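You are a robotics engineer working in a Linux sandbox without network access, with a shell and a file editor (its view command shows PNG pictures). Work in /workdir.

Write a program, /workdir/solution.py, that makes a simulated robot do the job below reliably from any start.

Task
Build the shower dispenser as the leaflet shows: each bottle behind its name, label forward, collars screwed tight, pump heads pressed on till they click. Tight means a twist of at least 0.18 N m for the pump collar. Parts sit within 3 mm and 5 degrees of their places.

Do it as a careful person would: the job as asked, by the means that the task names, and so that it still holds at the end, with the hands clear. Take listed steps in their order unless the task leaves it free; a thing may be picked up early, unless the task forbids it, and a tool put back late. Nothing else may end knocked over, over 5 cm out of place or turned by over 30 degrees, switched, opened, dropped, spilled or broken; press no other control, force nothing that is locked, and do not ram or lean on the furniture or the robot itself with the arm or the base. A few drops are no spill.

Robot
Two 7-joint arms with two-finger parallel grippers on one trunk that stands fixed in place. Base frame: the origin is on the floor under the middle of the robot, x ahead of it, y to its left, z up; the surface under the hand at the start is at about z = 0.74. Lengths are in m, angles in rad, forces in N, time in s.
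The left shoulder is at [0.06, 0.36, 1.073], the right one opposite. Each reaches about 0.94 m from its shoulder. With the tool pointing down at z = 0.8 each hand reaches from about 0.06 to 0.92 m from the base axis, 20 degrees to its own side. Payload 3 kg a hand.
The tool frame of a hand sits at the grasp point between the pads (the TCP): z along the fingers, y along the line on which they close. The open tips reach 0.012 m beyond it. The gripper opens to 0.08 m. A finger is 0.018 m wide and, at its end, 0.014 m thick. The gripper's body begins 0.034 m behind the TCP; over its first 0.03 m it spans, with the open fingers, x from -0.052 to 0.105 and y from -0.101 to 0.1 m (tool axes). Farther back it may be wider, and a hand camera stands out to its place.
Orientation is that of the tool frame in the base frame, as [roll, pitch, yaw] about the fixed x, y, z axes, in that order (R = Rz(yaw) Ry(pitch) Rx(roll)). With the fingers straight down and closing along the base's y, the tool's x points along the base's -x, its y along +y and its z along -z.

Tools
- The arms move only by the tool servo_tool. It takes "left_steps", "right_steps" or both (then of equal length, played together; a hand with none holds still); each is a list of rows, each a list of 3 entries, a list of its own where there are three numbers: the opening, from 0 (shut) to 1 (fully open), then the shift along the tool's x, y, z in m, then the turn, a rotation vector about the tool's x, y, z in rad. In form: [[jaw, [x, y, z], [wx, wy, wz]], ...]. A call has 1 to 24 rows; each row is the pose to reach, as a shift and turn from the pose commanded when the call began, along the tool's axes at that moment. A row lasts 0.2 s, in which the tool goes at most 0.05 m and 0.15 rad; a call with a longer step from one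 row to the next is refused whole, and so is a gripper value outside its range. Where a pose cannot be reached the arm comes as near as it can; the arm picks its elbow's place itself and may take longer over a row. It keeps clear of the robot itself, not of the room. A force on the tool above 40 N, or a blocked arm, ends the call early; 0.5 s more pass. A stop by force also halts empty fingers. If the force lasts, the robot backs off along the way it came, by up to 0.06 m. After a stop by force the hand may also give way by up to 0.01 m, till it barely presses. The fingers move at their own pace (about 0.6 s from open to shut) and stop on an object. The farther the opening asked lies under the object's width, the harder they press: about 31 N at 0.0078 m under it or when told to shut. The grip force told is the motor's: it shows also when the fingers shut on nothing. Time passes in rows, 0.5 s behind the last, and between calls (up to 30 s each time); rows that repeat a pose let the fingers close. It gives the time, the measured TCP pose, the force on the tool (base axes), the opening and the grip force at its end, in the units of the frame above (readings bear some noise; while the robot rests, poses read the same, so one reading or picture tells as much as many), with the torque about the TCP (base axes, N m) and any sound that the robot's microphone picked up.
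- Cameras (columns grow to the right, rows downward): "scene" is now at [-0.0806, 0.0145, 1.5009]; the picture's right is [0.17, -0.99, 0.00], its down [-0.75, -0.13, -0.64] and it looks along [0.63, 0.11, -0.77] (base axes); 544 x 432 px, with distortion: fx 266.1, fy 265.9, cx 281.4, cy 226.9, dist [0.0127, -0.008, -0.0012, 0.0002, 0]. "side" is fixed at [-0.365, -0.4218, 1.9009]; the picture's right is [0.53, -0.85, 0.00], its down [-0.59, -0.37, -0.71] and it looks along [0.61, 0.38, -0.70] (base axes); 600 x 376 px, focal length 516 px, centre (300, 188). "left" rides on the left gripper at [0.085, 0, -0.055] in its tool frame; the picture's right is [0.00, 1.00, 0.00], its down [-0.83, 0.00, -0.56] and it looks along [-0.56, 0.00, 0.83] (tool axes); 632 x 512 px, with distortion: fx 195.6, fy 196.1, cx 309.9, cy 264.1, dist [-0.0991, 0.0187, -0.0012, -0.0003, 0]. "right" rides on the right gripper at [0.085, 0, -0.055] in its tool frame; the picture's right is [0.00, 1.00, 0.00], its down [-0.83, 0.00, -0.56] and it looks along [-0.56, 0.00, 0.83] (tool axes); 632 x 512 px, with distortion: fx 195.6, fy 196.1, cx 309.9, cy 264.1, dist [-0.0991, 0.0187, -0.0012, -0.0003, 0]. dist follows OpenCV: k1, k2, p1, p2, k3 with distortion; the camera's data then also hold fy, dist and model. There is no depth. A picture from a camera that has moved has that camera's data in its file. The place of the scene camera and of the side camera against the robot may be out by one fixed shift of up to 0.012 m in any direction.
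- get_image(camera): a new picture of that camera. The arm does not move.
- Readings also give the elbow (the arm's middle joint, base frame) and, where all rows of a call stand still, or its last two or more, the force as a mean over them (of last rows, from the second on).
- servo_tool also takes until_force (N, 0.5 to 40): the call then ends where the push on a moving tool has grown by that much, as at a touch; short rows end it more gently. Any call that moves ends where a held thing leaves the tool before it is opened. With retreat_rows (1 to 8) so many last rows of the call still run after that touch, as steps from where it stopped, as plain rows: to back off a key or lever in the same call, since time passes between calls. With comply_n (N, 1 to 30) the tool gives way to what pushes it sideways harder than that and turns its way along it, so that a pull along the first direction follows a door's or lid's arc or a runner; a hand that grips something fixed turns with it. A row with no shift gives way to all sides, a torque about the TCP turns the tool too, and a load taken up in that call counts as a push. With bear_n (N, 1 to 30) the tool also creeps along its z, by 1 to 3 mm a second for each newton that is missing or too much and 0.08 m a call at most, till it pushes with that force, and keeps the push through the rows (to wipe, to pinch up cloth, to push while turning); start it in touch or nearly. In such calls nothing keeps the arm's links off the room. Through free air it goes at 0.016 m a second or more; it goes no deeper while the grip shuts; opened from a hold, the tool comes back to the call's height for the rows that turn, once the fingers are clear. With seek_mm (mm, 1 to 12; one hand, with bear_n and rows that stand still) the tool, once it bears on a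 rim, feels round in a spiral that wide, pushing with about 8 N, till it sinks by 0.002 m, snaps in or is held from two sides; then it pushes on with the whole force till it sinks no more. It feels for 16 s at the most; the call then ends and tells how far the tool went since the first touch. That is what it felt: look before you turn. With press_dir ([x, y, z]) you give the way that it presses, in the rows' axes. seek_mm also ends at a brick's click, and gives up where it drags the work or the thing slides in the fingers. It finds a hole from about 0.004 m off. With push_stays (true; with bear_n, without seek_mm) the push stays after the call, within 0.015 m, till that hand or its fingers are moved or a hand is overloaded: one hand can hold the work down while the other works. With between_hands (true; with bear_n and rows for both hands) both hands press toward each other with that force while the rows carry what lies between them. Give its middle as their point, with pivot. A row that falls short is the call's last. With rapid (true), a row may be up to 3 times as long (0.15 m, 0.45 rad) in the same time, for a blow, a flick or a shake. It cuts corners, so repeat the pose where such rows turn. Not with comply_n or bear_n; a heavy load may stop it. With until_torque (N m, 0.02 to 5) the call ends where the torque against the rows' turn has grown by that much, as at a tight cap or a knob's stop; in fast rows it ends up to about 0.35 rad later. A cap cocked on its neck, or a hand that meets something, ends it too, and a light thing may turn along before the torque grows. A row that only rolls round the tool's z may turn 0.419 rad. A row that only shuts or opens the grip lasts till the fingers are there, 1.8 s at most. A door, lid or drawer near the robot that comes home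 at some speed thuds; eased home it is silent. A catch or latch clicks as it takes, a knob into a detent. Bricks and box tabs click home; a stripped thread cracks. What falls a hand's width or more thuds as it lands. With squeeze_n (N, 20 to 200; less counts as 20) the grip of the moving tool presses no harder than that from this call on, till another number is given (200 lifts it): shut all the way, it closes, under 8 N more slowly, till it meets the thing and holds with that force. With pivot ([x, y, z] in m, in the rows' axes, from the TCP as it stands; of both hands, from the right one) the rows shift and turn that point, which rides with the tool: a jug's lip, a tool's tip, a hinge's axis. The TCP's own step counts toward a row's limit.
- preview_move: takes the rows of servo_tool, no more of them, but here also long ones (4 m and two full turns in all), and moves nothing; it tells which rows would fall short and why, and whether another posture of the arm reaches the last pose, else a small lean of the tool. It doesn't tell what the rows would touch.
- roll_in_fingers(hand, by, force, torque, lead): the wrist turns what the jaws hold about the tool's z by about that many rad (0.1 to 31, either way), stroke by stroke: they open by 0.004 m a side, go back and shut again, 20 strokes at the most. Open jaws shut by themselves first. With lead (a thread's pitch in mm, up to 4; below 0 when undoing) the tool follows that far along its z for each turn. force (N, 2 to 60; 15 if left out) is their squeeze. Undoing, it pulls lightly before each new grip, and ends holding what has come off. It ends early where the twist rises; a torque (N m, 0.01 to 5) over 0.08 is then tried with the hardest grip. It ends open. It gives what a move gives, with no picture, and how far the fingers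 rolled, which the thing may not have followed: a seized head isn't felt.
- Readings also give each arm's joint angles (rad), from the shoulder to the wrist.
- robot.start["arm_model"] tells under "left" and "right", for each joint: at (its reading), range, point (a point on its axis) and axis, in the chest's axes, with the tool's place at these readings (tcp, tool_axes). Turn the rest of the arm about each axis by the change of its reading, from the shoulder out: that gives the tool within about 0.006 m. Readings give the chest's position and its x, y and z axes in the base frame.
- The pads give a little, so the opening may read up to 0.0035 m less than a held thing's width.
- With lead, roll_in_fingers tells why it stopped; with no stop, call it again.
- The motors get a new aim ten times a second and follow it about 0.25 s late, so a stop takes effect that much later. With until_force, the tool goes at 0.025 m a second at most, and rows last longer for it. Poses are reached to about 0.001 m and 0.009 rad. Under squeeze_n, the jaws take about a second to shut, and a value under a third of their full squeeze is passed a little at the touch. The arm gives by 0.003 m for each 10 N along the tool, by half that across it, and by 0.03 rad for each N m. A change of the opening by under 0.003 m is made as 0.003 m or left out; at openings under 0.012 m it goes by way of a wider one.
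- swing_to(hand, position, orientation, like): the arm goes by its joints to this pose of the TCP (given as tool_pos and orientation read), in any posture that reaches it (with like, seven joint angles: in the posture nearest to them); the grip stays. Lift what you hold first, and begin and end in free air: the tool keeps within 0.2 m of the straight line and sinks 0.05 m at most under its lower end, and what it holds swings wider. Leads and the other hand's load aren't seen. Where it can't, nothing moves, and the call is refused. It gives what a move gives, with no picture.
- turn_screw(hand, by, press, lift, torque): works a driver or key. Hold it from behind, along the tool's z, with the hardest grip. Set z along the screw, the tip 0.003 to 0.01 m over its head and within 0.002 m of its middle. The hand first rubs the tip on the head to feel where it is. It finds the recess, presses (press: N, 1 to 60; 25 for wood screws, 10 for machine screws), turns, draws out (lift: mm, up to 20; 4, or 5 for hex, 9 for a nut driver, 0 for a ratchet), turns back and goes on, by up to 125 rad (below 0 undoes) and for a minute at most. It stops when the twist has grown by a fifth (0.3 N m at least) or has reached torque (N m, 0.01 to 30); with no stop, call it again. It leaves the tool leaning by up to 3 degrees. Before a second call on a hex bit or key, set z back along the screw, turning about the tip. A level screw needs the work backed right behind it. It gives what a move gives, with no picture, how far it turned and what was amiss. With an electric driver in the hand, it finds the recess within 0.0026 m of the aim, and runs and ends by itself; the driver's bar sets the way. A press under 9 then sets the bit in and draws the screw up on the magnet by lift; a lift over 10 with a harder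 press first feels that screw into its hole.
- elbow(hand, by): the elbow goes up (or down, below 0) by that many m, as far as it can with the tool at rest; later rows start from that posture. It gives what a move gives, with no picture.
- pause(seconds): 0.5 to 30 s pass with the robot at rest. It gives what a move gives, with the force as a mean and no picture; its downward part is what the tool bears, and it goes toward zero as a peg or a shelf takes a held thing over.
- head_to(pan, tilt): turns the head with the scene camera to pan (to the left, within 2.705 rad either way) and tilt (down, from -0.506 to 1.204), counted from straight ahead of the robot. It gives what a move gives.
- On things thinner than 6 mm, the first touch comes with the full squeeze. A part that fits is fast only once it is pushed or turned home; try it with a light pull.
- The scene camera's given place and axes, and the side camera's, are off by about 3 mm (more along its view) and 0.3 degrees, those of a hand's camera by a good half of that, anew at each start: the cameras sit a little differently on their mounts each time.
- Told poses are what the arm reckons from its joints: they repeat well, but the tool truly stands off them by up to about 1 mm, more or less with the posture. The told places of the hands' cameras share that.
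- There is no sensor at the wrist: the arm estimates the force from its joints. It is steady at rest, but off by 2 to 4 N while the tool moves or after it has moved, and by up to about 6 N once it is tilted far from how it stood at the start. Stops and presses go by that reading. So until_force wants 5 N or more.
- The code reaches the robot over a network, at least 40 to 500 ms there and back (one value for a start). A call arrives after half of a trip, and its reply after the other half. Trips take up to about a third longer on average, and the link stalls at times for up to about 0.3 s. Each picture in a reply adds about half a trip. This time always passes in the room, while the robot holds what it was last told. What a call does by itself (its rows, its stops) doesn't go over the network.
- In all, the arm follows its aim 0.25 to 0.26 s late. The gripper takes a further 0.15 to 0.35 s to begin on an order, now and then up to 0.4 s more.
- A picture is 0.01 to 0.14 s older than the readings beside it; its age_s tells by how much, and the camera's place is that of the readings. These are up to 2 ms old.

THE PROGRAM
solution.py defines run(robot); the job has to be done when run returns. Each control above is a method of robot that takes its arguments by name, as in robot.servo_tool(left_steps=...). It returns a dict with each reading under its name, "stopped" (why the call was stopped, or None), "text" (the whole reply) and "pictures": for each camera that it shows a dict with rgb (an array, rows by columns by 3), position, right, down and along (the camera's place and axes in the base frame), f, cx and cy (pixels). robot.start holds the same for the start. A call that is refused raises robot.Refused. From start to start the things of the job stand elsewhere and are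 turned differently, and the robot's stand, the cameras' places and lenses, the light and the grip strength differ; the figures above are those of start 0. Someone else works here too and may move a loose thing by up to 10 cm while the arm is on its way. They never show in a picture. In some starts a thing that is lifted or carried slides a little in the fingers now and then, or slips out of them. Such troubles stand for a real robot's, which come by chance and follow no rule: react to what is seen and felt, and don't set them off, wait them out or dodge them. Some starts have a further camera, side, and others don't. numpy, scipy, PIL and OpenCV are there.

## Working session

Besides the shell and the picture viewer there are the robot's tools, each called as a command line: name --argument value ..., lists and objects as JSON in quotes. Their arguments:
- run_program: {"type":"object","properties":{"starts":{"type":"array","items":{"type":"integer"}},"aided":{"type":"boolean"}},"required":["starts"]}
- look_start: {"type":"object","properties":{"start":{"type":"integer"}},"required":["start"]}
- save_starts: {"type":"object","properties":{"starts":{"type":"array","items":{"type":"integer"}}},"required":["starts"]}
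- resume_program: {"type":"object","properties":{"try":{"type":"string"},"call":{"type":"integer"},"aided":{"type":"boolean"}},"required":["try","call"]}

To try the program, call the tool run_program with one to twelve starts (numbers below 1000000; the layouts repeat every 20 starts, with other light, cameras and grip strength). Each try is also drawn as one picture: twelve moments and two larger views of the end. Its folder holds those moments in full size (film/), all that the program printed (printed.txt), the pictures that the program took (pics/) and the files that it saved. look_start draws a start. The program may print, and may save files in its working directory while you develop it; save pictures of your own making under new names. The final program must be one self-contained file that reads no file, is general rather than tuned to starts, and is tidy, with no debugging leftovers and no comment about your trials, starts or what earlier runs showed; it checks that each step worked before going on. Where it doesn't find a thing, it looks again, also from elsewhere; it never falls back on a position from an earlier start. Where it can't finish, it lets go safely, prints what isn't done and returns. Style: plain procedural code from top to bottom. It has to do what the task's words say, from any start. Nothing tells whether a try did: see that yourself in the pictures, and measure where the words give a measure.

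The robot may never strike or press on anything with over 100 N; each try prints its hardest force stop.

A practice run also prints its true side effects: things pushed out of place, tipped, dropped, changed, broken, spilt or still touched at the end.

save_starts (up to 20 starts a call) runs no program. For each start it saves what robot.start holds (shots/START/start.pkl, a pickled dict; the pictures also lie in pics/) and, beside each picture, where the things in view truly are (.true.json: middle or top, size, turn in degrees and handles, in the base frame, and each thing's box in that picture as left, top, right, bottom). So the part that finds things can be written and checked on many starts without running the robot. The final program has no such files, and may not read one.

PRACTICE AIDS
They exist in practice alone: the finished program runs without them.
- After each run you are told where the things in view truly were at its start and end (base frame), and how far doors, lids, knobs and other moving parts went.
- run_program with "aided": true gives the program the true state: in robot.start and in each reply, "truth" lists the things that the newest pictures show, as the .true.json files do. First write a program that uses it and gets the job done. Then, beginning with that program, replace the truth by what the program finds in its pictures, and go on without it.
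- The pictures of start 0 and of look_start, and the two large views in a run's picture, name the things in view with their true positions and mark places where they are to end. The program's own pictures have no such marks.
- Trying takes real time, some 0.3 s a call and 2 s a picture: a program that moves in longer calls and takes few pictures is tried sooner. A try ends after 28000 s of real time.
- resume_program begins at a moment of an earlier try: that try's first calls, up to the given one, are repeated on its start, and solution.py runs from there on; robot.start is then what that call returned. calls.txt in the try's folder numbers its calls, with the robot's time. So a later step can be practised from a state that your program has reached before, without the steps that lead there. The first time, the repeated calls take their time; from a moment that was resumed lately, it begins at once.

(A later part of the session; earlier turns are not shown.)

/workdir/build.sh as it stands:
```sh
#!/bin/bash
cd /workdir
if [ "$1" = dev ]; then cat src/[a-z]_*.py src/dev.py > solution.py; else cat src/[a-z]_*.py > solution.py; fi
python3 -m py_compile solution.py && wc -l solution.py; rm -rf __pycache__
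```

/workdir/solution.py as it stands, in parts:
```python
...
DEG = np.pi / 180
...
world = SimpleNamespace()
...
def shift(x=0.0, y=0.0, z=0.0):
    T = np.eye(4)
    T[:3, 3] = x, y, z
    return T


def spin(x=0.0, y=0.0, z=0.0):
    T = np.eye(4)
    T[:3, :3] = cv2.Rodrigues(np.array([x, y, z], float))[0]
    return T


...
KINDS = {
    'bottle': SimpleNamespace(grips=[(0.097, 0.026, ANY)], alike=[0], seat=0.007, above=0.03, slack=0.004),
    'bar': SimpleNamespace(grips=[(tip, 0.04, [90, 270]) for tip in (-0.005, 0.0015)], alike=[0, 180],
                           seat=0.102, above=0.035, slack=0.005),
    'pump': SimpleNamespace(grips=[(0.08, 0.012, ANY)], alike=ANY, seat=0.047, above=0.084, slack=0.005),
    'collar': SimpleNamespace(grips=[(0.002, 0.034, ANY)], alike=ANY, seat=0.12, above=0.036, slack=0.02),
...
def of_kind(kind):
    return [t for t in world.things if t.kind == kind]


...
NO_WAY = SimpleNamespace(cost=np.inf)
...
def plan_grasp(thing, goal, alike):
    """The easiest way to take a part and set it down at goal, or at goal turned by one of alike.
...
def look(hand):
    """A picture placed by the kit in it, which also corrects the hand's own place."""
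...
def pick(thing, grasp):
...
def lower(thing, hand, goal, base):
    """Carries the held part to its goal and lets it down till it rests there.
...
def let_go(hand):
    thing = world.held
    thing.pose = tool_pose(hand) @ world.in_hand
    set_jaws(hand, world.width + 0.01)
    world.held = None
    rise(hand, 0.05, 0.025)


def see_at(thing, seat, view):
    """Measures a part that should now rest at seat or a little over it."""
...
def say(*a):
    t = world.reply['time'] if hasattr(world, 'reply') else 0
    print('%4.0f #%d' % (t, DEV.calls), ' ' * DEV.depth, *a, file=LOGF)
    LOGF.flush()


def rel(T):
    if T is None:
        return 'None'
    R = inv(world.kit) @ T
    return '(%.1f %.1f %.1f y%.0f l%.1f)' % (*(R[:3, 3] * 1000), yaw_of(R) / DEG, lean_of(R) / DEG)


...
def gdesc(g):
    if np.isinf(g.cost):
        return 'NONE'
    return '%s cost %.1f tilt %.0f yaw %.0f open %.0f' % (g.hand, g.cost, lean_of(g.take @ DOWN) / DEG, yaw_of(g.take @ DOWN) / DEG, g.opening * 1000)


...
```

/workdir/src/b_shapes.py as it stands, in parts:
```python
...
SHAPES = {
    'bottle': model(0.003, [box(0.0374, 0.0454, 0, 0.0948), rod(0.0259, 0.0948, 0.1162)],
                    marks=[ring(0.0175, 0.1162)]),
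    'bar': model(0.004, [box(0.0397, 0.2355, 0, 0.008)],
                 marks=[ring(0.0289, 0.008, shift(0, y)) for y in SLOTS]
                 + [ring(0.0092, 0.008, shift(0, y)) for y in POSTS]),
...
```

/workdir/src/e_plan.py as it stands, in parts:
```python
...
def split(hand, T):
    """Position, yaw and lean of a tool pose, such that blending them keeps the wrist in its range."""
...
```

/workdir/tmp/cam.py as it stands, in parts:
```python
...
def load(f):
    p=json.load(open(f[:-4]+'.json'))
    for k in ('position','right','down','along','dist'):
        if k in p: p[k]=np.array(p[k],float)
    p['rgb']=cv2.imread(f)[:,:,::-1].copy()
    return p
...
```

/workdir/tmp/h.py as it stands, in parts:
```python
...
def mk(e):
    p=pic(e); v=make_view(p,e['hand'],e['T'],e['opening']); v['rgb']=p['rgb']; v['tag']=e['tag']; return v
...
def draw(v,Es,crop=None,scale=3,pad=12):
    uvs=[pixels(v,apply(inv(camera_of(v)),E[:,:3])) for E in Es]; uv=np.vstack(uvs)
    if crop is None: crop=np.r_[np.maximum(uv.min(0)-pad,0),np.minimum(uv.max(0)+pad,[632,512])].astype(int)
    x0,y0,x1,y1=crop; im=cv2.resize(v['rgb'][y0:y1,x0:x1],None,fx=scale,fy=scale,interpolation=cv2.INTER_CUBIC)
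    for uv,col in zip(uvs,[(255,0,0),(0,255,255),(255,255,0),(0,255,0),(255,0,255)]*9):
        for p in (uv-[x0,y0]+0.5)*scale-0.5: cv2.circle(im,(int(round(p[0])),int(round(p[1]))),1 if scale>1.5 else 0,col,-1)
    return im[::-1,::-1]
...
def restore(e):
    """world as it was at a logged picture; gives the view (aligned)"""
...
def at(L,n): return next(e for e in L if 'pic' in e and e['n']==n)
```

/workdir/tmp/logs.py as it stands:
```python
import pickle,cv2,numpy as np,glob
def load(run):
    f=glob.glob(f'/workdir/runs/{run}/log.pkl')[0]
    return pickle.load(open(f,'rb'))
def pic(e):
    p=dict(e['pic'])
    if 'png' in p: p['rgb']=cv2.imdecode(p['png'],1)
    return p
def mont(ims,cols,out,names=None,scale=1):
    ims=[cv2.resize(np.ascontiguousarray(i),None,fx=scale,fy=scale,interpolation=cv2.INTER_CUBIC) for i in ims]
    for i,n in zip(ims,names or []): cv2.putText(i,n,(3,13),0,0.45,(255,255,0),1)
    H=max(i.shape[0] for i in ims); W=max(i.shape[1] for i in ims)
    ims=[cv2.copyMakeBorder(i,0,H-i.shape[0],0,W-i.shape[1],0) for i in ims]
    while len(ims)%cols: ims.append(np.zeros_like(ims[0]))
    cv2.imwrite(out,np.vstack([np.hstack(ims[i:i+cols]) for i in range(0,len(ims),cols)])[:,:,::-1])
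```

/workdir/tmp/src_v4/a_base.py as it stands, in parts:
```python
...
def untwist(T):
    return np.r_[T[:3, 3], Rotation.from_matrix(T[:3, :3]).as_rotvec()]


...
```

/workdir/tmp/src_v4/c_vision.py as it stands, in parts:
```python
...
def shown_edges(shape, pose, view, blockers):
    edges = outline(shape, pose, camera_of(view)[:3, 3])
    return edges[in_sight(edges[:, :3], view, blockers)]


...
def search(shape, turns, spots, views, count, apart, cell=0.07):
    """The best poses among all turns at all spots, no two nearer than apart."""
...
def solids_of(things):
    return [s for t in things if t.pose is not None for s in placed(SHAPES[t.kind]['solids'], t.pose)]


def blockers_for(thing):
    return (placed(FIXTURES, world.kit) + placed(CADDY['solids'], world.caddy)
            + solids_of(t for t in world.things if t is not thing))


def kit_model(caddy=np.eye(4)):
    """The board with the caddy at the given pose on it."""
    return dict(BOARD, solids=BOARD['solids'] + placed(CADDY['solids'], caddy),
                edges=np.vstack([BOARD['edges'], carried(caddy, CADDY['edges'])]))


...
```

```bash
cd /workdir && cat > tmp/inj_move.py <<'EOF'

# ---- practice: put parts in hemmed-in places first
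def shove(thing, x, y, yaw):
    goal = world.kit @ shift(x, y, 0) @ spin(z=yaw * DEG)
    grasp = plan_grasp(thing, goal, KINDS[thing.kind].alike)
    say('NOTE SHOVE', thing.kind, gdesc(grasp), rel(goal))
    if grasp is NO_WAY:
        return
    pick(thing, grasp); goal = lower(thing, grasp.hand, grasp.goal, None); let_go(grasp.hand); see_at(thing, goal, look(grasp.hand))
_survey = survey
def survey():
    out = _survey()
    rng = np.random.default_rng(int(world.robot.start['left_tool_pos'][0] * 1e4))
    ky = lambda t: (inv(world.kit) @ t.pose)[1, 3]
    shove(of_kind('bar')[0], rng.uniform(-.088, -.072), rng.uniform(-.02, .03), rng.uniform(-6, 6))
    shove(max(of_kind('collar'), key=ky), rng.uniform(.012, .017), -.275, 0)
    shove(max(of_kind('head'), key=ky), -.028, -.187, rng.uniform(-10, 10))
    return out
EOF
./build.sh dev && cat tmp/inj_move.py >> solution.py
```

```text
1728 solution.py
```

run_program --starts '[111,112,113,120]' --aided true

```text
start 111: the program ran to its end; ended at 430 s after 262 calls; force stops 0; side effects: none; picture: runs/028_start111/film.png
truly, at the start (base frame, m): locking bar middle [0.52, 0.1, 0.764], turned -90.0 degrees; square shampoo bottle middle [0.624, 0.316, 0.81], turned -69.0 degrees; dispenser pump middle [0.72, -0.08, 0.808], turned -90.0 degrees; square conditioner bottle middle [0.701, 0.282, 0.81], turned -113.0 degrees; dispenser pump middle [0.72, -0.14, 0.808], turned -90.0 degrees; square shower gel bottle middle [0.706, 0.368, 0.81], turned -146.0 degrees; dispenser pump middle [0.72, -0.2, 0.808], turned -90.0 degrees; pump collar middle [0.63, -0.075, 0.759], turned -90.0 degrees; pump head middle [0.536, -0.075, 0.761], turned -90.0 degrees; pump collar middle [0.63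, -0.141, 0.759], turned -90.0 degrees; pump head middle [0.536, -0.141, 0.761], turned -90.0 degrees; pump collar middle [0.63, -0.207, 0.759], turned -90.0 degrees; pump head middle [0.536, -0.207, 0.761], turned -90.0 degrees; letter flap of flat 8 middle [0.492, -0.496, 1.04], turned to -0.0 degrees (shut 0.0, open 80.0); letter box door of flat 8 middle [0.492, -0.496, 1.007], turned to 0.0 degrees (shut 0.0, open 88.0); letter box door of flat 6 middle [0.492, -0.496, 1.132], turned to 0.0 degrees (shut 0.0, open 88.0)
truly, at the end (base frame, m): locking bar middle [0.581, 0.087, 0.756], turned -91.0 degrees; square shampoo bottle middle [0.66, 0.169, 0.817], turned -90.0 degrees; dispenser pump middle [0.72, -0.08, 0.808], turned -90.0 degrees; square conditioner bottle middle [0.66, 0.1, 0.817], turned -90.0 degrees; dispenser pump middle [0.72, -0.14, 0.808], turned -90.0 degrees; square shower gel bottle middle [0.66, 0.032, 0.817], turned -89.0 degrees; dispenser pump middle [0.72, -0.2, 0.808], turned -90.0 degrees; pump collar middle [0.63, -0.075, 0.759], turned -90.0 degrees; pump head middle [0.536, -0.075, 0.761], turned -90.0 degrees; pump collar middle [0.63, -0.141, 0.759], turned -90.0 degrees; pump head middle [0.536, -0.141, 0.761], turned -90.0 degrees; pump collar middle [0.63, -0.207, 0.759], turned -90.0 degrees; pump head middle [0.536, -0.207, 0.761], turned -90.0 degrees; letter flap of flat 8 middle [0.492, -0.496, 1.04], turned to -0.0 degrees (shut 0.0, open 80.0); letter box door of flat 8 middle [0.492, -0.496, 1.007], turned to 0.0 degrees (shut 0.0, open 88.0); letter box door of flat 6 middle [0.492, -0.496, 1.132], turned to 0.0 degrees (shut 0.0, open 88.0)
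truly, parts that move: letter flap of flat 8 turns from 0 (shut) to 80 (open) degrees: -0 at the start, -0 to -0 on the way, -0 at the end; letter box door of flat 8 turns from 0 (shut) to 88 (open) degrees: 0 at the start, 0 to 0 on the way, 0 at the end; letter box door of flat 6 turns from 0 (shut) to 88 (open) degrees: 0 at the start, 0 to 0 on the way, 0 at the end; letter box lock of flat 7 turns from 0 (shut) to 90 (open) degrees: 0 at the start, 0 to 0 on the way, 0 at the end; letter flap of flat 7 turns from 0 (shut) to 80 (open) degrees: -0 at the start, -0 to -0 on the way, -0 at the end
Stopped: there is no room to take the bar. Not done: locking bar, pumps, collars, pump heads.

start 112: the program ran to its end; ended at 613 s after 406 calls; force stops 0; side effects: none; picture: runs/028_start112/film.png
truly, at the start (base frame, m): locking bar middle [0.47, 0.05, 0.764], turned -90.0 degrees; square shampoo bottle middle [0.57, 0.3, 0.81], turned -90.0 degrees; dispenser pump middle [0.67, -0.13, 0.808], turned -90.0 degrees; square conditioner bottle middle [0.67, 0.23, 0.81], turned -90.0 degrees; dispenser pump middle [0.67, -0.19, 0.808], turned -90.0 degrees; square shower gel bottle middle [0.67, 0.34, 0.81], turned -90.0 degrees; dispenser pump middle [0.67, -0.25, 0.808], turned -90.0 degrees; pump collar middle [0.58, -0.125, 0.759], turned -90.0 degrees; pump head middle [0.486, -0.125, 0.761], turned -90.0 degrees; pump collar middle [0.593, -0.185, 0.759], turned -156.0 degrees; pump head middle [0.498, -0.171, 0.761], turned -124.0 degrees; pump collar middle [0.58, -0.257, 0.759], turned -90.0 degrees; pump head middle [0.486, -0.257, 0.761], turned -90.0 degrees; letter flap of flat 8 middle [0.442, -0.546, 1.04], turned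 to -0.0 degrees (shut 0.0, open 80.0); letter box door of flat 8 middle [0.442, -0.546, 1.007], turned to 0.0 degrees (shut 0.0, open 88.0); letter box door of flat 6 middle [0.442, -0.546, 1.132], turned to 0.0 degrees (shut 0.0, open 88.0)
truly, at the end (base frame, m): locking bar middle [0.533, 0.037, 0.756], turned -90.0 degrees; square shampoo bottle middle [0.61, 0.118, 0.817], turned -89.0 degrees; dispenser pump middle [0.67, -0.13, 0.808], turned -90.0 degrees; square conditioner bottle middle [0.61, 0.05, 0.817], turned -89.0 degrees; dispenser pump middle [0.67, -0.19, 0.808], turned -90.0 degrees; square shower gel bottle middle [0.61, -0.018, 0.817], turned -92.0 degrees; dispenser pump middle [0.67, -0.25, 0.808], turned -90.0 degrees; pump collar middle [0.58, -0.125, 0.759], turned -90.0 degrees; pump head middle [0.486, -0.125, 0.761], turned -90.0 degrees; pump collar middle [0.593, -0.185, 0.759], turned -156.0 degrees; pump head middle [0.498, -0.171, 0.761], turned -124.0 degrees; pump collar middle [0.58, -0.257, 0.759], turned -90.0 degrees; pump head middle [0.486, -0.257, 0.761], turned -90.0 degrees; letter flap of flat 8 middle [0.442, -0.546, 1.04], turned to -0.0 degrees (shut 0.0, open 80.0); letter box door of flat 8 middle [0.442, -0.546, 1.007], turned to 0.0 degrees (shut 0.0, open 88.0); letter box door of flat 6 middle [0.442, -0.546, 1.132], turned to 0.0 degrees (shut 0.0, open 88.0)
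truly, parts that move: letter flap of flat 8 turns from 0 (shut) to 80 (open) degrees: -0 at the start, -0 to -0 on the way, -0 at the end; letter box door of flat 8 turns from 0 (shut) to 88 (open) degrees: 0 at the start, 0 to 0 on the way, 0 at the end; letter box door of flat 6 turns from 0 (shut) to 88 (open) degrees: 0 at the start, 0 to 0 on the way, 0 at the end; letter box lock of flat 7 turns from 0 (shut) to 90 (open) degrees: 0 at the start, 0 to 0 on the way, 0 at the end; letter flap of flat 7 turns from 0 (shut) to 80 (open) degrees: -0 at the start, -0 to -0 on the way, -0 at the end
Stopped: there is no room to take the bar. Not done: locking bar, pumps, collars, pump heads.

start 113: the program ran to its end; ended at 315 s after 195 calls; force stops 0; side effects: none; picture: runs/028_start113/film.png
truly, at the start (base frame, m): locking bar middle [0.57, 0.05, 0.764], turned -90.0 degrees; square shampoo bottle middle [0.67, 0.3, 0.81], turned -90.0 degrees; dispenser pump middle [0.77, -0.13, 0.808], turned -90.0 degrees; square conditioner bottle middle [0.77, 0.23, 0.81], turned -90.0 degrees; dispenser pump middle [0.77, -0.19, 0.808], turned -90.0 degrees; square shower gel bottle middle [0.758, 0.331, 0.81], turned 162.0 degrees; dispenser pump middle [0.77, -0.25, 0.808], turned -90.0 degrees; pump collar middle [0.68, -0.125, 0.759], turned -90.0 degrees; pump head middle [0.615, -0.102, 0.761], turned 139.0 degrees; pump collar middle [0.68, -0.191, 0.759], turned -90.0 degrees; pump head middle [0.586, -0.191, 0.761], turned -90.0 degrees; pump collar middle [0.693, -0.272, 0.759], turned -60.0 degrees; pump head middle [0.586, -0.257, 0.761], turned -90.0 degrees; letter flap of flat 8 middle [0.542, -0.546, 1.04], turned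 to -0.0 degrees (shut 0.0, open 80.0); letter box door of flat 8 middle [0.542, -0.546, 1.007], turned to 0.0 degrees (shut 0.0, open 88.0); letter box door of flat 6 middle [0.542, -0.546, 1.132], turned to 0.0 degrees (shut 0.0, open 88.0)
truly, at the end (base frame, m): locking bar middle [0.624, 0.045, 0.756], turned -92.0 degrees; square shampoo bottle middle [0.71, 0.118, 0.817], turned -90.0 degrees; dispenser pump middle [0.77, -0.13, 0.808], turned -90.0 degrees; square conditioner bottle middle [0.71, 0.05, 0.817], turned -89.0 degrees; dispenser pump middle [0.77, -0.19, 0.808], turned -90.0 degrees; square shower gel bottle middle [0.71, -0.018, 0.817], turned -89.0 degrees; dispenser pump middle [0.77, -0.25, 0.808], turned -90.0 degrees; pump collar middle [0.68, -0.125, 0.759], turned -90.0 degrees; pump head middle [0.615, -0.102, 0.761], turned 139.0 degrees; pump collar middle [0.68, -0.191, 0.759], turned -90.0 degrees; pump head middle [0.586, -0.191, 0.761], turned -90.0 degrees; pump collar middle [0.693, -0.272, 0.759], turned -60.0 degrees; pump head middle [0.586, -0.257, 0.761], turned -90.0 degrees; letter flap of flat 8 middle [0.542, -0.546, 1.04], turned to -0.0 degrees (shut 0.0, open 80.0); letter box door of flat 8 middle [0.542, -0.546, 1.007], turned to 0.0 degrees (shut 0.0, open 88.0); letter box door of flat 6 middle [0.542, -0.546, 1.132], turned to 0.0 degrees (shut 0.0, open 88.0)
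truly, parts that move: letter flap of flat 8 turns from 0 (shut) to 80 (open) degrees: -0 at the start, -0 to -0 on the way, -0 at the end; letter box door of flat 8 turns from 0 (shut) to 88 (open) degrees: 0 at the start, 0 to 0 on the way, 0 at the end; letter box door of flat 6 turns from 0 (shut) to 88 (open) degrees: 0 at the start, 0 to 0 on the way, 0 at the end; letter box door of flat 7 turns from 0 (shut) to 88 (open) degrees: 0 at the start, 0 to 0 on the way, 0 at the end
Stopped: there is no room to take the bar. Not done: locking bar, pumps, collars, pump heads.

start 120: the program ran to its end; ended at 937 s after 594 calls; force stops 0; side effects: none; picture: runs/028_start120/film.png
truly, at the start (base frame, m): locking bar middle [0.42, 0.1, 0.764], turned -90.0 degrees; square shampoo bottle middle [0.534, 0.339, 0.81], turned -100.0 degrees; dispenser pump middle [0.62, -0.08, 0.808], turned -90.0 degrees; square conditioner bottle middle [0.62, 0.28, 0.81], turned -90.0 degrees; dispenser pump middle [0.62, -0.14, 0.808], turned -90.0 degrees; square shower gel bottle middle [0.602, 0.388, 0.81], turned 88.0 degrees; dispenser pump middle [0.62, -0.2, 0.808], turned -90.0 degrees; pump collar middle [0.53, -0.075, 0.759], turned -90.0 degrees; pump head middle [0.436, -0.075, 0.761], turned -90.0 degrees; pump collar middle [0.53, -0.141, 0.759], turned -90.0 degrees; pump head middle [0.436, -0.141, 0.761], turned -90.0 degrees; pump collar middle [0.53, -0.207, 0.759], turned -90.0 degrees; pump head middle [0.467, -0.184, 0.761], turned 123.0 degrees; letter box door of flat 7 middle [0.662, -0.496, 1.007], turned to 0.0 degrees (shut 0.0, open 88.0); letter flap of flat 7 middle [0.662, -0.496, 1.04], turned to -0.0 degrees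 (shut 0.0, open 80.0); letter box lock of flat 7 middle [0.562, -0.51, 0.99], turned to 0.0 degrees (shut 0.0, open 90.0)
truly, at the end (base frame, m): locking bar middle [0.56, 0.1, 0.858], turned -90.0 degrees; square shampoo bottle middle [0.561, 0.169, 0.817], turned -90.0 degrees; dispenser pump middle [0.562, 0.169, 0.851], turned -83.0 degrees; square conditioner bottle middle [0.561, 0.101, 0.817], turned -90.0 degrees; dispenser pump middle [0.561, 0.1, 0.851], turned -91.0 degrees; square shower gel bottle middle [0.561, 0.033, 0.817], turned -90.0 degrees; dispenser pump middle [0.561, 0.032, 0.851], turned -31.0 degrees; pump collar middle [0.561, 0.033, 0.873], turned -70.0 degrees; pump head middle [0.552, 0.1, 0.904], turned -89.0 degrees; pump collar middle [0.561, 0.101, 0.873], turned -104.0 degrees; pump head middle [0.553, 0.169, 0.904], turned -90.0 degrees; pump collar middle [0.561, 0.169, 0.873], turned -93.0 degrees; pump head middle [0.552, 0.033, 0.904], turned -92.0 degrees; letter flap of flat 8 middle [0.392, -0.496, 1.04], turned to -0.0 degrees (shut 0.0, open 80.0); letter box door of flat 8 middle [0.392, -0.496, 1.007], turned to 0.0 degrees (shut 0.0, open 88.0); letter box door of flat 6 middle [0.392, -0.496, 1.132], turned to 0.0 degrees (shut 0.0, open 88.0)
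truly, parts that move: letter box door of flat 7 turns from 0 (shut) to 88 (open) degrees: 0 at the start, 0 to 0 on the way, 0 at the end; letter flap of flat 7 turns from 0 (shut) to 80 (open) degrees: -0 at the start, -0 to -0 on the way, -0 at the end; letter box lock of flat 7 turns from 0 (shut) to 90 (open) degrees: 0 at the start, 0 to 0 on the way, 0 at the end; letter flap of flat 8 turns from 0 (shut) to 80 (open) degrees: -0 at the start, -0 to -0 on the way, -0 at the end; letter box door of flat 8 turns from 0 (shut) to 88 (open) degrees: 0 at the start, 0 to 0 on the way, 0 at the end; letter box door of flat 6 turns from 0 (shut) to 88 (open) degrees: 0 at the start, 0 to 0 on the way, 0 at the end
The dispenser is built.
```

```bash
cd /workdir && python3 tmp/sum.py '028_*' | awk '!/no room/ || ++n%18==1' | cut -c1-150 | head -80; grep -A28 "== install bar" runs/028_start120/log.txt | head -50 | cut -c1-140
```

```text
===== 028_start111 430 #262  END cpu 73
  [] 38 #25  NOTE SHOVE bar left cost 9.3 tilt 0 yaw 0 open 54 (-78.2 -13.1 0.0 y-1 l0.0)
  [] 99 #47  NOTE SHOVE collar NONE (16.7 -275.0 0.0 y-0 l0.0)
  [] 99 #47  NOTE SHOVE head NONE (-28.0 -187.0 0.0 y-5 l0.0)
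  [bottle 0] 144 #63  caddy (0.0 0.0 0.0 y-0 l0.0) -0.00 0.21 0.83 LOST
  [bottle 0] 148 #66  caddy (0.0 0.0 0.0 y-0 l0.0) -0.00 0.27 0.90 LOST
  [bottle 0] 151 #67  TROUBLE the caddy is not to be seen
  [bottle 0] 190 #89  caddy (0.0 -0.0 0.0 y-0 l0.0) -0.08 0.24 0.85 LOST
  [bottle 0] 194 #92  caddy (0.0 -0.0 0.0 y-0 l0.0) -0.08 0.26 0.92 LOST
  [bottle 0] 197 #93  TROUBLE the caddy is not to be seen
  [bottle 0] 219 #106  LOSE bottle
  [bottle 0] 219 #106  TROUBLE a part has been moved
  [bottle 0] 232 #114  locate bottle ['(45.8 269.0 0.1 y-60 l0.2)']
  [bottle 0] 260 #132  caddy (0.0 0.0 0.0 y-0 l0.0) -0.03 0.20 0.83 LOST
  [bar 1] 337 #186  TROUBLE there is no room to take the bar
  [bar 1] 424 #259  TROUBLE there is no room to take the bar
    clicks 0
===== 028_start112 613 #406  END cpu 84
  [] 42 #26  NOTE SHOVE bar left cost 9.4 tilt 0 yaw 0 open 54 (-77.4 -12.6 0.0 y1 l0.0)
  [] 104 #48  NOTE SHOVE collar NONE (12.3 -275.0 0.0 y0 l0.0)
  [] 104 #48  NOTE SHOVE head NONE (-28.0 -187.0 0.0 y0 l0.0)
  [bottle 0] 156 #70  held change [-2.1  2.3 -0. ] [1.2 1.1 0.2] err [-2.4  1.8 -0.1] y3 true tilt 1
  [bottle 0] 182 #94  TROUBLE the bottle does not go in
  [bottle 0] 245 #138  held change [-2.   1.5  0.2] [ 0.7  1.  -0.3] err [-1.8  0.2  0.3] y3 true tilt 1
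  [bottle 0] 259 #150  TROUBLE the bottle does not go in
  [bottle 0] 331 #203  TROUBLE the bottle does not go in
  [bottle 0] 392 #247  held change [-0.6  1.4  0.1] [ 0.7  0.3 -0.3] err [-1.4  1.   0.7] y3 true tilt 1
  [bottle 0] 403 #256  TROUBLE the bottle does not go in
  [bar 1] 602 #399  TROUBLE there is no room to take the bar
    clicks 0
===== 028_start113 315 #195  END cpu 68
  [] 39 #25  NOTE SHOVE bar right cost 3.0 tilt 0 yaw 90 open 64 (-85.9 -4.8 0.0 y-2 l0.0)
  [] 94 #42  held change [ 0.3 -0.8 -2.5] [-0.2 -0.4  0. ] err [0.4 0.8 0.3] y0 true tilt 2
  [] 108 #54  NOTE SHOVE collar NONE (14.7 -275.0 0.0 y0 l0.0)
  [] 108 #54  NOTE SHOVE head NONE (-28.0 -187.0 0.0 y-3 l0.0)
  [bar 1] 300 #184  TROUBLE there is no room to take the bar
    clicks 0
===== 028_start120 937 #594  END cpu 109
  [] 35 #26  NOTE SHOVE bar right cost 2.0 tilt 0 yaw 90 open 64 (-88.0 0.7 0.0 y-1 l0.0)
  [] 97 #51  NOTE SHOVE collar right cost 19.1 tilt 25 yaw 20 open 50 (16.0 -275.0 0.0 y-0 l0.0)
  [] 130 #66  held change [ 2.   0.7 -0.3] [-0.  -0.1 -0. ] err [ 2.   0.2 -0.4] y-0 true tilt 0
  [] 142 #78  NOTE SHOVE head right cost 4.3 tilt 0 yaw 20 open 36 (-28.0 -187.0 0.0 y-0 l0.0)
  [bar 1] 255 #167  RELAY (-140.0 0.0 8.0 y-0 l0.0)
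  [bar 1] 281 #189  NOT YET bar (-140.0 -0.1 8.2 y0 l0.3) err [1.  0.2 0.3] y0 true tilt 0 cpu 57
    tw collar 2 .00 -.26 .01 .01 -.01 .48* .33*
    tw collar 1 .01 .00* -.06 .00 .24* .49*
    tw collar 0 .00 .01 -.01 -.07 .10 .02* .39* .39*
  [head 0] 905 #574  held change [0.5 0.  0.3] [-0.  -0.2  4.1] err [ 1.8 -0.4  0.4] y2 true tilt 0
    clicks 3
 255 #167  == install bar 1 (-87.3 1.4 -0.3 y-1 l0.8)
 255 #167  RELAY (-140.0 0.0 8.0 y-0 l0.0)
 255 #167  pick left cost 13.8 tilt 5 yaw 0 open 54 (-140.0 0.0 8.0 y-0 l0.0)
 260 #171  hover (-87.6 1.1 -0.2 y-1 l0.6) err [ 0.3  0.4 -0.1] y0 true tilt 0
 266 #175  picked open 44.5 37.6
 271 #180  held change [-0.4  0.   0.1] [-0.  -0.1  0. ] err [0.6 0.5 0.7] y-0 true tilt 0
 274 #183  held change [-0.1  0.   0. ] [-0.  -0.3 -0. ] err [0.7 0.1 0.8] y0 true tilt 0
 278 #185  lowered dz 0.0 [0.3, -1.7, 1.6]
 281 #189  seen (-140.0 -0.1 8.2 y0 l0.3) 0.88 err [1.  0.2 0.3] y0 true tilt 0
 281 #189  NOT YET bar (-140.0 -0.1 8.2 y0 l0.3) err [1.  0.2 0.3] y0 true tilt 0 cpu 57
 281 #189  == install bar 1 (-140.0 -0.1 8.2 y0 l0.3)
 281 #189  pick right cost 2.6 tilt 0 yaw 90 open 64 (-0.1 -0.0 102.0 y-0 l0.0)
 290 #195  hover (-140.0 -0.4 7.4 y0 l0.4) err [ 0.9 -0.1 -0.5] y0 true tilt 0
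 296 #199  picked open 39.5 38.0
 303 #205  caddy (-0.1 -0.0 -0.0 y-0 l0.0) -0.11 0.60 0.29 
 303 #205  held change [0.  0.1 0.1] [ 0.2 -0.1 -0. ] err [0.3 0.2 0.6] y-0 true tilt 0
 305 #208  caddy (-0.1 -0.0 -0.0 y-0 l0.0) -0.11 0.61 0.30 
 305 #208  held change [ 0. -0.  0.] [-0.2 -0.  -0.1] err [0.7 0.4 0.1] y-0 true tilt 0
 309 #210  lowered dz 0.5 [2.8, -0.7, 0.0]
 312 #214  seen (-0.0 -0.4 103.0 y0 l0.9) 0.68 err [ 0.9 -0.1  1.1] y0 true tilt 0
 312 #214  INSTALLED bar (-0.0 -0.4 103.0 y0 l0.9) err [ 0.9 -0.1  1.1] y0 true tilt 0 cpu 58
 312 #214  == install pump 2 (60.3 -179.9 4.2 y-0 l0.3)
 312 #214  pick right cost 0.1 tilt 0 yaw 65 open 36 (-0.0 68.0 47.0 y-0 l0.0)
 316 #218  hover (60.3 -179.6 4.2 y0 l0.4) err [1.3 0.7 0.3] y0 true tilt 0
 322 #222  picked open 10.9 37.8
 328 #227  caddy (-0.2 -0.1 -0.0 y0 l0.0) 0.07 0.71 0.91 
 328 #227  held change [-0.4  0.2  0. ] [0.1 0.3 0. ] err [0.6 1.  0.7] y2 true tilt 0
 328 #227  seat (-0.9 68.4 47.0 y0 l0.0) base err [-0.9  0.8 -0.4] y-1 true tilt 0
 331 #230  caddy (-0.1 -0.0 -0.0 y0 l0.0) 0.10 0.70 0.89 
 331 #230  held change [-0.  0. -0.] [-0.  0.  0.] err [0.7 0.8 0.5] y1 true tilt 1
 331 #230  seat (-0.7 68.5 47.0 y0 l0.0) base err [-0.8  1.  -0.4] y-2 true tilt 0
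 336 #232  lowered dz 0.5 [0.2, -0.2, 1.6]
 339 #236  seen (-0.7 68.6 47.0 y0 l0.0) 0.45 err [ 0.3 -0.   0.1] y1 true tilt 0
 339 #236  INSTALLED pump (-0.7 68.6 47.0 y0 l0.0) err [ 0.3 -0.   0.1] y1 true tilt 0 cpu 59
 339 #236  == install pump 1 (60.0 -240.2 4.3 y-0 l0.2)
 339 #236  pick right cost 0.6 tilt 0 yaw 20 open 36 (-0.1 -0.0 47.0 y0 l0.0)
 344 #240  hover (60.2 -240.1 4.3 y0 l0.2) err [1.1 0.2 0.4] y0 true tilt 0
 350 #244  picked open 10.9 37.8
 357 #249  caddy (-0.4 -0.1 -0.0 y0 l0.0) 0.06 0.58 1.00 
```

```bash
cd /workdir/tmp && sed -n 1,60p ../runs/028_start112/log.txt | grep -v found | cut -c1-140; sed -n 1,40p ../runs/028_start111/log.txt | grep -v found | cut -c1-140; cat > t31.py <<'EOF'
from h import *
ims=[]
for run,n in (('028_start111',63),('028_start112',70)):
    L=load(run); e=at(L,n); v=restore(e); v0=mk(e)
    print(run,e['hand'],untwist(inv(v0['tool'])@v['tool'])*1000)
    Es=[shown_edges(kit_model(inv(world.kit)@world.caddy),world.kit,v,solids_of(world.things))]+[shown_edges(SHAPES[t.kind],t.pose,v,blockers_for(t)) for t in world.things if t is world.held or t.kind=='bar']
    ims.append(draw(v,Es,(0,0,632,512),1.55))
mont(ims,2,'m.png')
EOF
python3 t31.py
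```

```text
   3 #4  kit (array([609.1,  47.8, 751.1]), np.float64(-0.13))
  22 #15  calibrated right [609.9  49.9 751.5] -0.01
  42 #26  calibrated left [610.3  50.  751.9] 0.06
  42 #26  locate bottle ['(-40.0 250.0 0.3 y-1 l0.1)', '(60.1 179.8 0.2 y-0 l0.2)', '(59.6 290.1 0.1 y-2 l0.2)']
  42 #26  locate bar ['(-140.1 0.1 7.6 y0 l0.1)']
  42 #26  locate pump ['(59.9 -240.2 4.2 y0 l0.1)', '(59.9 -180.2 4.2 y-0 l0.1)', '(59.9 -300.3 4.2 y-0 l0.1)']
  42 #26  locate collar ['(-17.3 -235.2 0.0 y0 l0.1)', '(-30.1 -175.2 -0.1 y0 l0.3)', '(-30.4 -307.1 0.1 y0 l0.0)']
  42 #26  locate head ['(-115.2 -307.3 -0.0 y-0 l0.1)', '(-115.2 -175.1 -0.0 y0 l0.1)', '(-105.4 -226.3 0.0 y-34 l0.1)']
  42 #26  NOTE SHOVE bar left cost 9.4 tilt 0 yaw 0 open 54 (-77.4 -12.6 0.0 y1 l0.0)
  42 #26  pick left cost 9.4 tilt 0 yaw 0 open 54 (-77.4 -12.6 0.0 y1 l0.0)
  78 #30  hover (-139.8 0.0 7.7 y-0 l0.4) err [ 0.1 -0.1 -0.8] y-0 true tilt 0
  85 #34  picked open 44.5 28.0
  92 #39  held change [0.4 0.1 0.1] [0.  0.6 0.1] err [-0.3  0.4 -0.1] y1 true tilt 0
  95 #42  held change [-0.   0.   0.1] [-0.  -0.1 -0.1] err [ 0.   0.  -0.4] y0 true tilt 0
 100 #44  lowered dz -0.4 [-0.3, -0.5, 0.0]
 104 #48  seen (-77.7 -12.7 -0.2 y1 l0.5) 0.76 err [ 0.2  0.2 -0.7] y0 true tilt 0
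 104 #48  NOTE SHOVE collar NONE (12.3 -275.0 0.0 y0 l0.0)
 104 #48  NOTE SHOVE head NONE (-28.0 -187.0 0.0 y0 l0.0)
 104 #48  == install bottle 0 (59.6 290.1 0.1 y-2 l0.2)
 104 #48  pick left cost 0.1 tilt 0 yaw -55 open 50 (0.0 -68.0 7.0 y0 l0.0)
 130 #52  hover (60.3 290.0 0.1 y2 l0.0) err [ 0.3 -0.2 -0.4] y2 true tilt 0
 136 #56  picked open 25.8 27.8
 145 #61  caddy (0.1 -0.1 -0.0 y0 l0.0) 0.06 0.60 0.82 
 145 #61  held change [-0.7 -0.2 -0. ] [-0.   0.3 -0.7] err [-0.4 -0.4  0.1] y2 true tilt 0
 149 #64  caddy (0.0 0.0 0.0 y-0 l0.0) -0.04 0.59 0.61 
 149 #64  held change [-0.4 -0.2  0.1] [-0.1  0.1  0.6] err [-0.4 -0.3 -0.4] y2 true tilt 1
 156 #70  caddy (-0.0 0.1 0.0 y-0 l0.0) -0.13 0.59 0.60 
 156 #70  held change [-2.1  2.3 -0. ] [1.2 1.1 0.2] err [-2.4  1.8 -0.1] y3 true tilt 1
 159 #73  caddy (-0.0 0.2 0.0 y-0 l0.0) -0.12 0.59 0.59 
 159 #73  held change [ 0.8 -1.   0. ] [-0.5 -0.4 -0.1] err [-0.4 -0.8  0.3] y3 true tilt 1
 165 #79  caddy (-0.0 0.2 0.0 y-0 l0.0) -0.13 0.60 0.59 
 165 #79  held change [ 0.1 -0.   0.1] [-0.  -0.1 -0.4] err [-0.8 -0.9 -0.5] y3 true tilt 0
 172 #85  caddy (-0.0 0.2 0.0 y-0 l0.0) -0.13 0.60 0.60 
 172 #85  held change [ 0.1 -0.2  0. ] [-0.1 -0.1  0.1] err [-0.2 -0.1  0.3] y3 true tilt 1
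 178 #91  caddy (-0.1 0.2 0.0 y-0 l0.0) -0.15 0.60 0.60 
 178 #91  held change [-1.   0.5  0.1] [0.2 0.5 0.2] err [-2.  -0.1 -0.1] y3 true tilt 0
 182 #94  TROUBLE the bottle does not go in
 201 #105  caddy (-0.0 0.1 0.0 y-0 l0.0) -0.01 0.62 1.00 
 201 #105  == install bottle 0 (62.1 289.9 -0.4 y3 l0.1)
 201 #105  pick left cost 0.1 tilt 0 yaw -55 open 50 (-0.1 -67.9 7.0 y-0 l0.0)
 205 #108  hover (63.3 289.7 -0.4 y1 l0.0) err [ 0.3 -0.4 -0.9] y2 true tilt 0
 213 #112  picked open 25.8 28.0
 222 #117  caddy (0.1 -0.0 0.0 y0 l0.0) 0.04 0.61 0.83 
 222 #117  held change [-0.6 -0.3  0.1] [-0.   0.3  0.3] err [-0.8 -0.3 -0.8] y2 true tilt 0
 226 #120  caddy (-0.0 0.1 0.0 y-0 l0.0) -0.09 0.60 0.60 
 226 #120  held change [-0.4 -0.   0.1] [-0.   0.2 -0.1] err [-0.8 -1.  -0.8] y2 true tilt 0
 232 #126  caddy (-0.0 0.1 0.0 y-0 l0.0) -0.10 0.59 0.61 
   3 #4  kit (array([661.6,  98.1, 749.6]), np.float64(-0.15))
  20 #14  calibrated right [659.9  99.6 751.1] -0.02
  38 #25  calibrated left [660.4 100.1 751.2] 0.13
  38 #25  locate bottle ['(-35.7 216.7 0.5 y21 l0.3)', '(45.8 268.5 0.2 y-56 l0.2)', '(41.3 182.3 0.2 y-23 l0.2)']
  38 #25  locate bar ['(-140.1 0.1 7.7 y-0 l0.1)']
  38 #25  locate pump ['(60.0 -240.1 4.3 y-0 l0.1)', '(60.0 -300.1 4.3 y-0 l0.1)', '(60.2 -180.0 4.2 y0 l0.2)']
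  38 #25  locate collar ['(-30.1 -175.3 0.0 y0 l0.1)', '(-30.3 -241.3 0.1 y0 l0.1)', '(-30.3 -307.2 0.1 y0 l0.0)']
  38 #25  locate head ['(-115.3 -307.3 0.1 y-0 l0.1)', '(-115.3 -175.2 0.1 y0 l0.0)', '(-115.4 -241.1 0.2 y1 l0.0)']
  38 #25  NOTE SHOVE bar left cost 9.3 tilt 0 yaw 0 open 54 (-78.2 -13.1 0.0 y-1 l0.0)
  38 #25  pick left cost 9.3 tilt 0 yaw 0 open 54 (-78.2 -13.1 0.0 y-1 l0.0)
  75 #29  hover (-140.0 0.2 8.2 y-0 l0.8) err [-0.1 -0.1 -0.7] y-0 true tilt 0
  82 #33  picked open 44.5 31.4
  88 #38  held change [ 0.3  0.1 -0. ] [0.  0.8 0.1] err [-0.1  0.3  0.8] y0 true tilt 0
  92 #41  held change [-0.1  0.   0.1] [-0.   0.1 -0.1] err [-0.6 -0.6 -1.1] y-0 true tilt 0
  96 #43  lowered dz 0.2 [0.2, -0.7, 0.0]
  99 #47  seen (-79.1 -12.6 -0.1 y-1 l0.6) 0.68 err [-0.2  0.  -0.9] y-0 true tilt 0
  99 #47  NOTE SHOVE collar NONE (16.7 -275.0 0.0 y-0 l0.0)
  99 #47  NOTE SHOVE head NONE (-28.0 -187.0 0.0 y-5 l0.0)
  99 #47  == install bottle 0 (45.8 268.5 0.2 y-56 l0.2)
 124 #51  pick left cost 0.6 tilt 0 yaw -50 open 50 (0.0 -68.0 7.0 y-0 l0.0)
 128 #54  hover (46.1 267.5 0.2 y-56 l0.1) err [ 0.1 -0.9 -0.7] y-0 true tilt 0
 135 #58  picked open 25.5 32.9
 144 #63  caddy (0.0 0.0 0.0 y-0 l0.0) -0.00 0.21 0.83 LOST
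 148 #66  caddy (0.0 0.0 0.0 y-0 l0.0) -0.00 0.27 0.90 LOST
 151 #67  TROUBLE the caddy is not to be seen
 168 #77  caddy (0.0 -0.0 0.0 y-0 l0.0) -0.08 0.37 1.00 
 168 #77  == install bottle 0 (47.2 267.7 0.7 y-56 l0.3)
028_start111 left [-0.11  0.23 -0.25 -0.01 -1.72 -0.04]
028_start112 left [-0.29  0.3   0.31  0.47 -1.33 -0.33]
```

View /workdir/tmp/m.png

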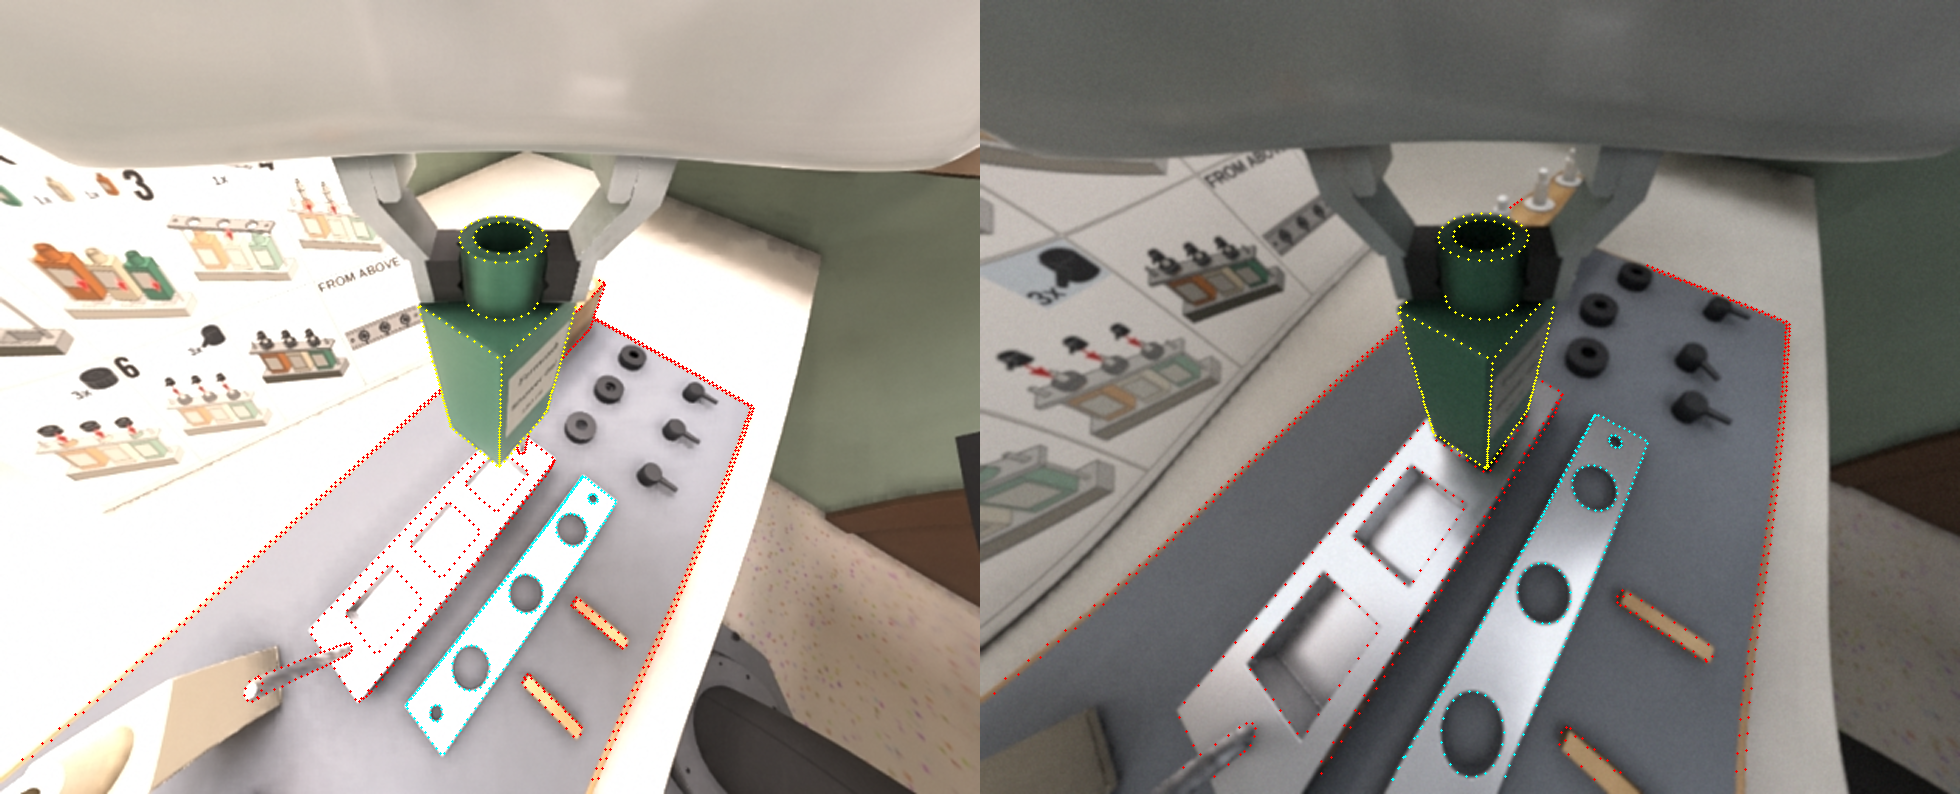

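```bash
cd /workdir/tmp && cat > t32.py <<'EOF'
import glob,re,numpy as np,collections
rows=[];tries=collections.Counter();hov=[]
for d in sorted(glob.glob('/workdir/runs/02[0378]_*')+glob.glob('/workdir/runs/019*')):
    cur=None
    for l in open(d+'/log.txt'):
        if '== install' in l: cur=l.split('== install ')[1].split()[:2]; H=[]
        if not cur: continue
        m=re.search(r'pick (\w+) cost \S+ tilt (\S+) yaw (\S+)',l)
        if m: way=int(m.group(3))
        m=re.search(r'hover.*err \[(.*?)\] y(\S+)',l)
        if m and cur[0]=='bottle': hy=(int(m.group(2))+90)%180-90
        m=re.search(r'held change.*err \[(.*?)\] y(\S+)',l)
        if m: H.append((np.array(m.group(1).split(),float),(int(m.group(2))+90)%180-90))
        if ('lowered' in l or 'does not go' in l) and len(H)>1:
            tries[cur[0],len(H)]+=1
            if cur[0]=='bottle': rows.append((int(cur[1]),way,hy,H[1][1],*H[1][0][:2],len(H)))
R=np.array(rows); print(sorted(tries.items()))
for s in range(3):
    r=R[R[:,0]==s]; print(s,len(r),'hover',collections.Counter(r[:,2].astype(int).tolist()),'held',collections.Counter(r[:,3].astype(int).tolist()),r[:,4:6].mean(0).round(2),r[:,4:6].std(0).round(2))
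print(R[R[:,6]>2])
EOF
python3 t32.py; cat > t33.py <<'EOF'
from h import *
ims=[]
for run,n in (('028_start112',52),('028_start112',55),('028_start112',64)):
    L=load(run); e=min((e for e in L if 'pic' in e),key=lambda e:abs(e['n']-n)); v=restore(e)
    t=world.held or min(of_kind('bottle'),key=lambda t:norm((t.pose-v['tool'])[:2,3]))
    ims.append(draw(v,[shown_edges(SHAPES[t.kind],t.pose,v,blockers_for(t))],None,5))
mont(ims,3,'m.png')
EOF
python3 t33.py
```

```text
[(('bar', 2), 25), (('bar', 3), 2), (('bar', 4), 1), (('bottle', 2), 106), (('bottle', 3), 6), (('bottle', 6), 2), (('bottle', 7), 2), (('collar', 2), 81), (('head', 2), 70), (('head', 3), 7), (('head', 6), 1), (('pump', 2), 79), (('pump', 3), 2)]
0 40 hover Counter({0: 13, 1: 9, -1: 7, 2: 5, 4: 3, -2: 2, 3: 1}) held Counter({-1: 16, 0: 12, 2: 5, 1: 4, -2: 2, 3: 1}) [ 0.15 -0.33] [0.67 0.47]
1 38 hover Counter({0: 26, 1: 8, 33: 2, -1: 2}) held Counter({0: 20, -1: 15, 85: 1, 1: 1, 2: 1}) [-0.75 -1.28] [7.1  5.96]
2 38 hover Counter({0: 13, 1: 10, -1: 7, -2: 2, 4: 2, 2: 2, -31: 1, 5: 1}) held Counter({-1: 21, 0: 8, 1: 8, -2: 1}) [ 0.7  -0.18] [0.66 0.45]
[[   0.   -45.     4.    -1.     1.6    0.2    3. ]
 [   1.  -170.    33.     0.     0.6    0.5    3. ]
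 [   2.   -45.     4.    -1.     1.3    0.4    3. ]
 [   0.   -45.     4.    -1.     0.4    0.3    3. ]
 [   2.   -45.     4.    -1.     0.3   -0.2    3. ]
 [   0.   -45.     4.    -1.     0.9   -0.7    3. ]
 [   0.   -55.     2.     2.    -0.4   -0.3    7. ]
 [   0.   -55.     2.     2.    -0.8   -1.     7. ]
 [   0.   -55.     1.     2.    -1.1   -0.8    6. ]
 [   0.   -55.     2.     3.    -0.3   -0.5    6. ]]
```

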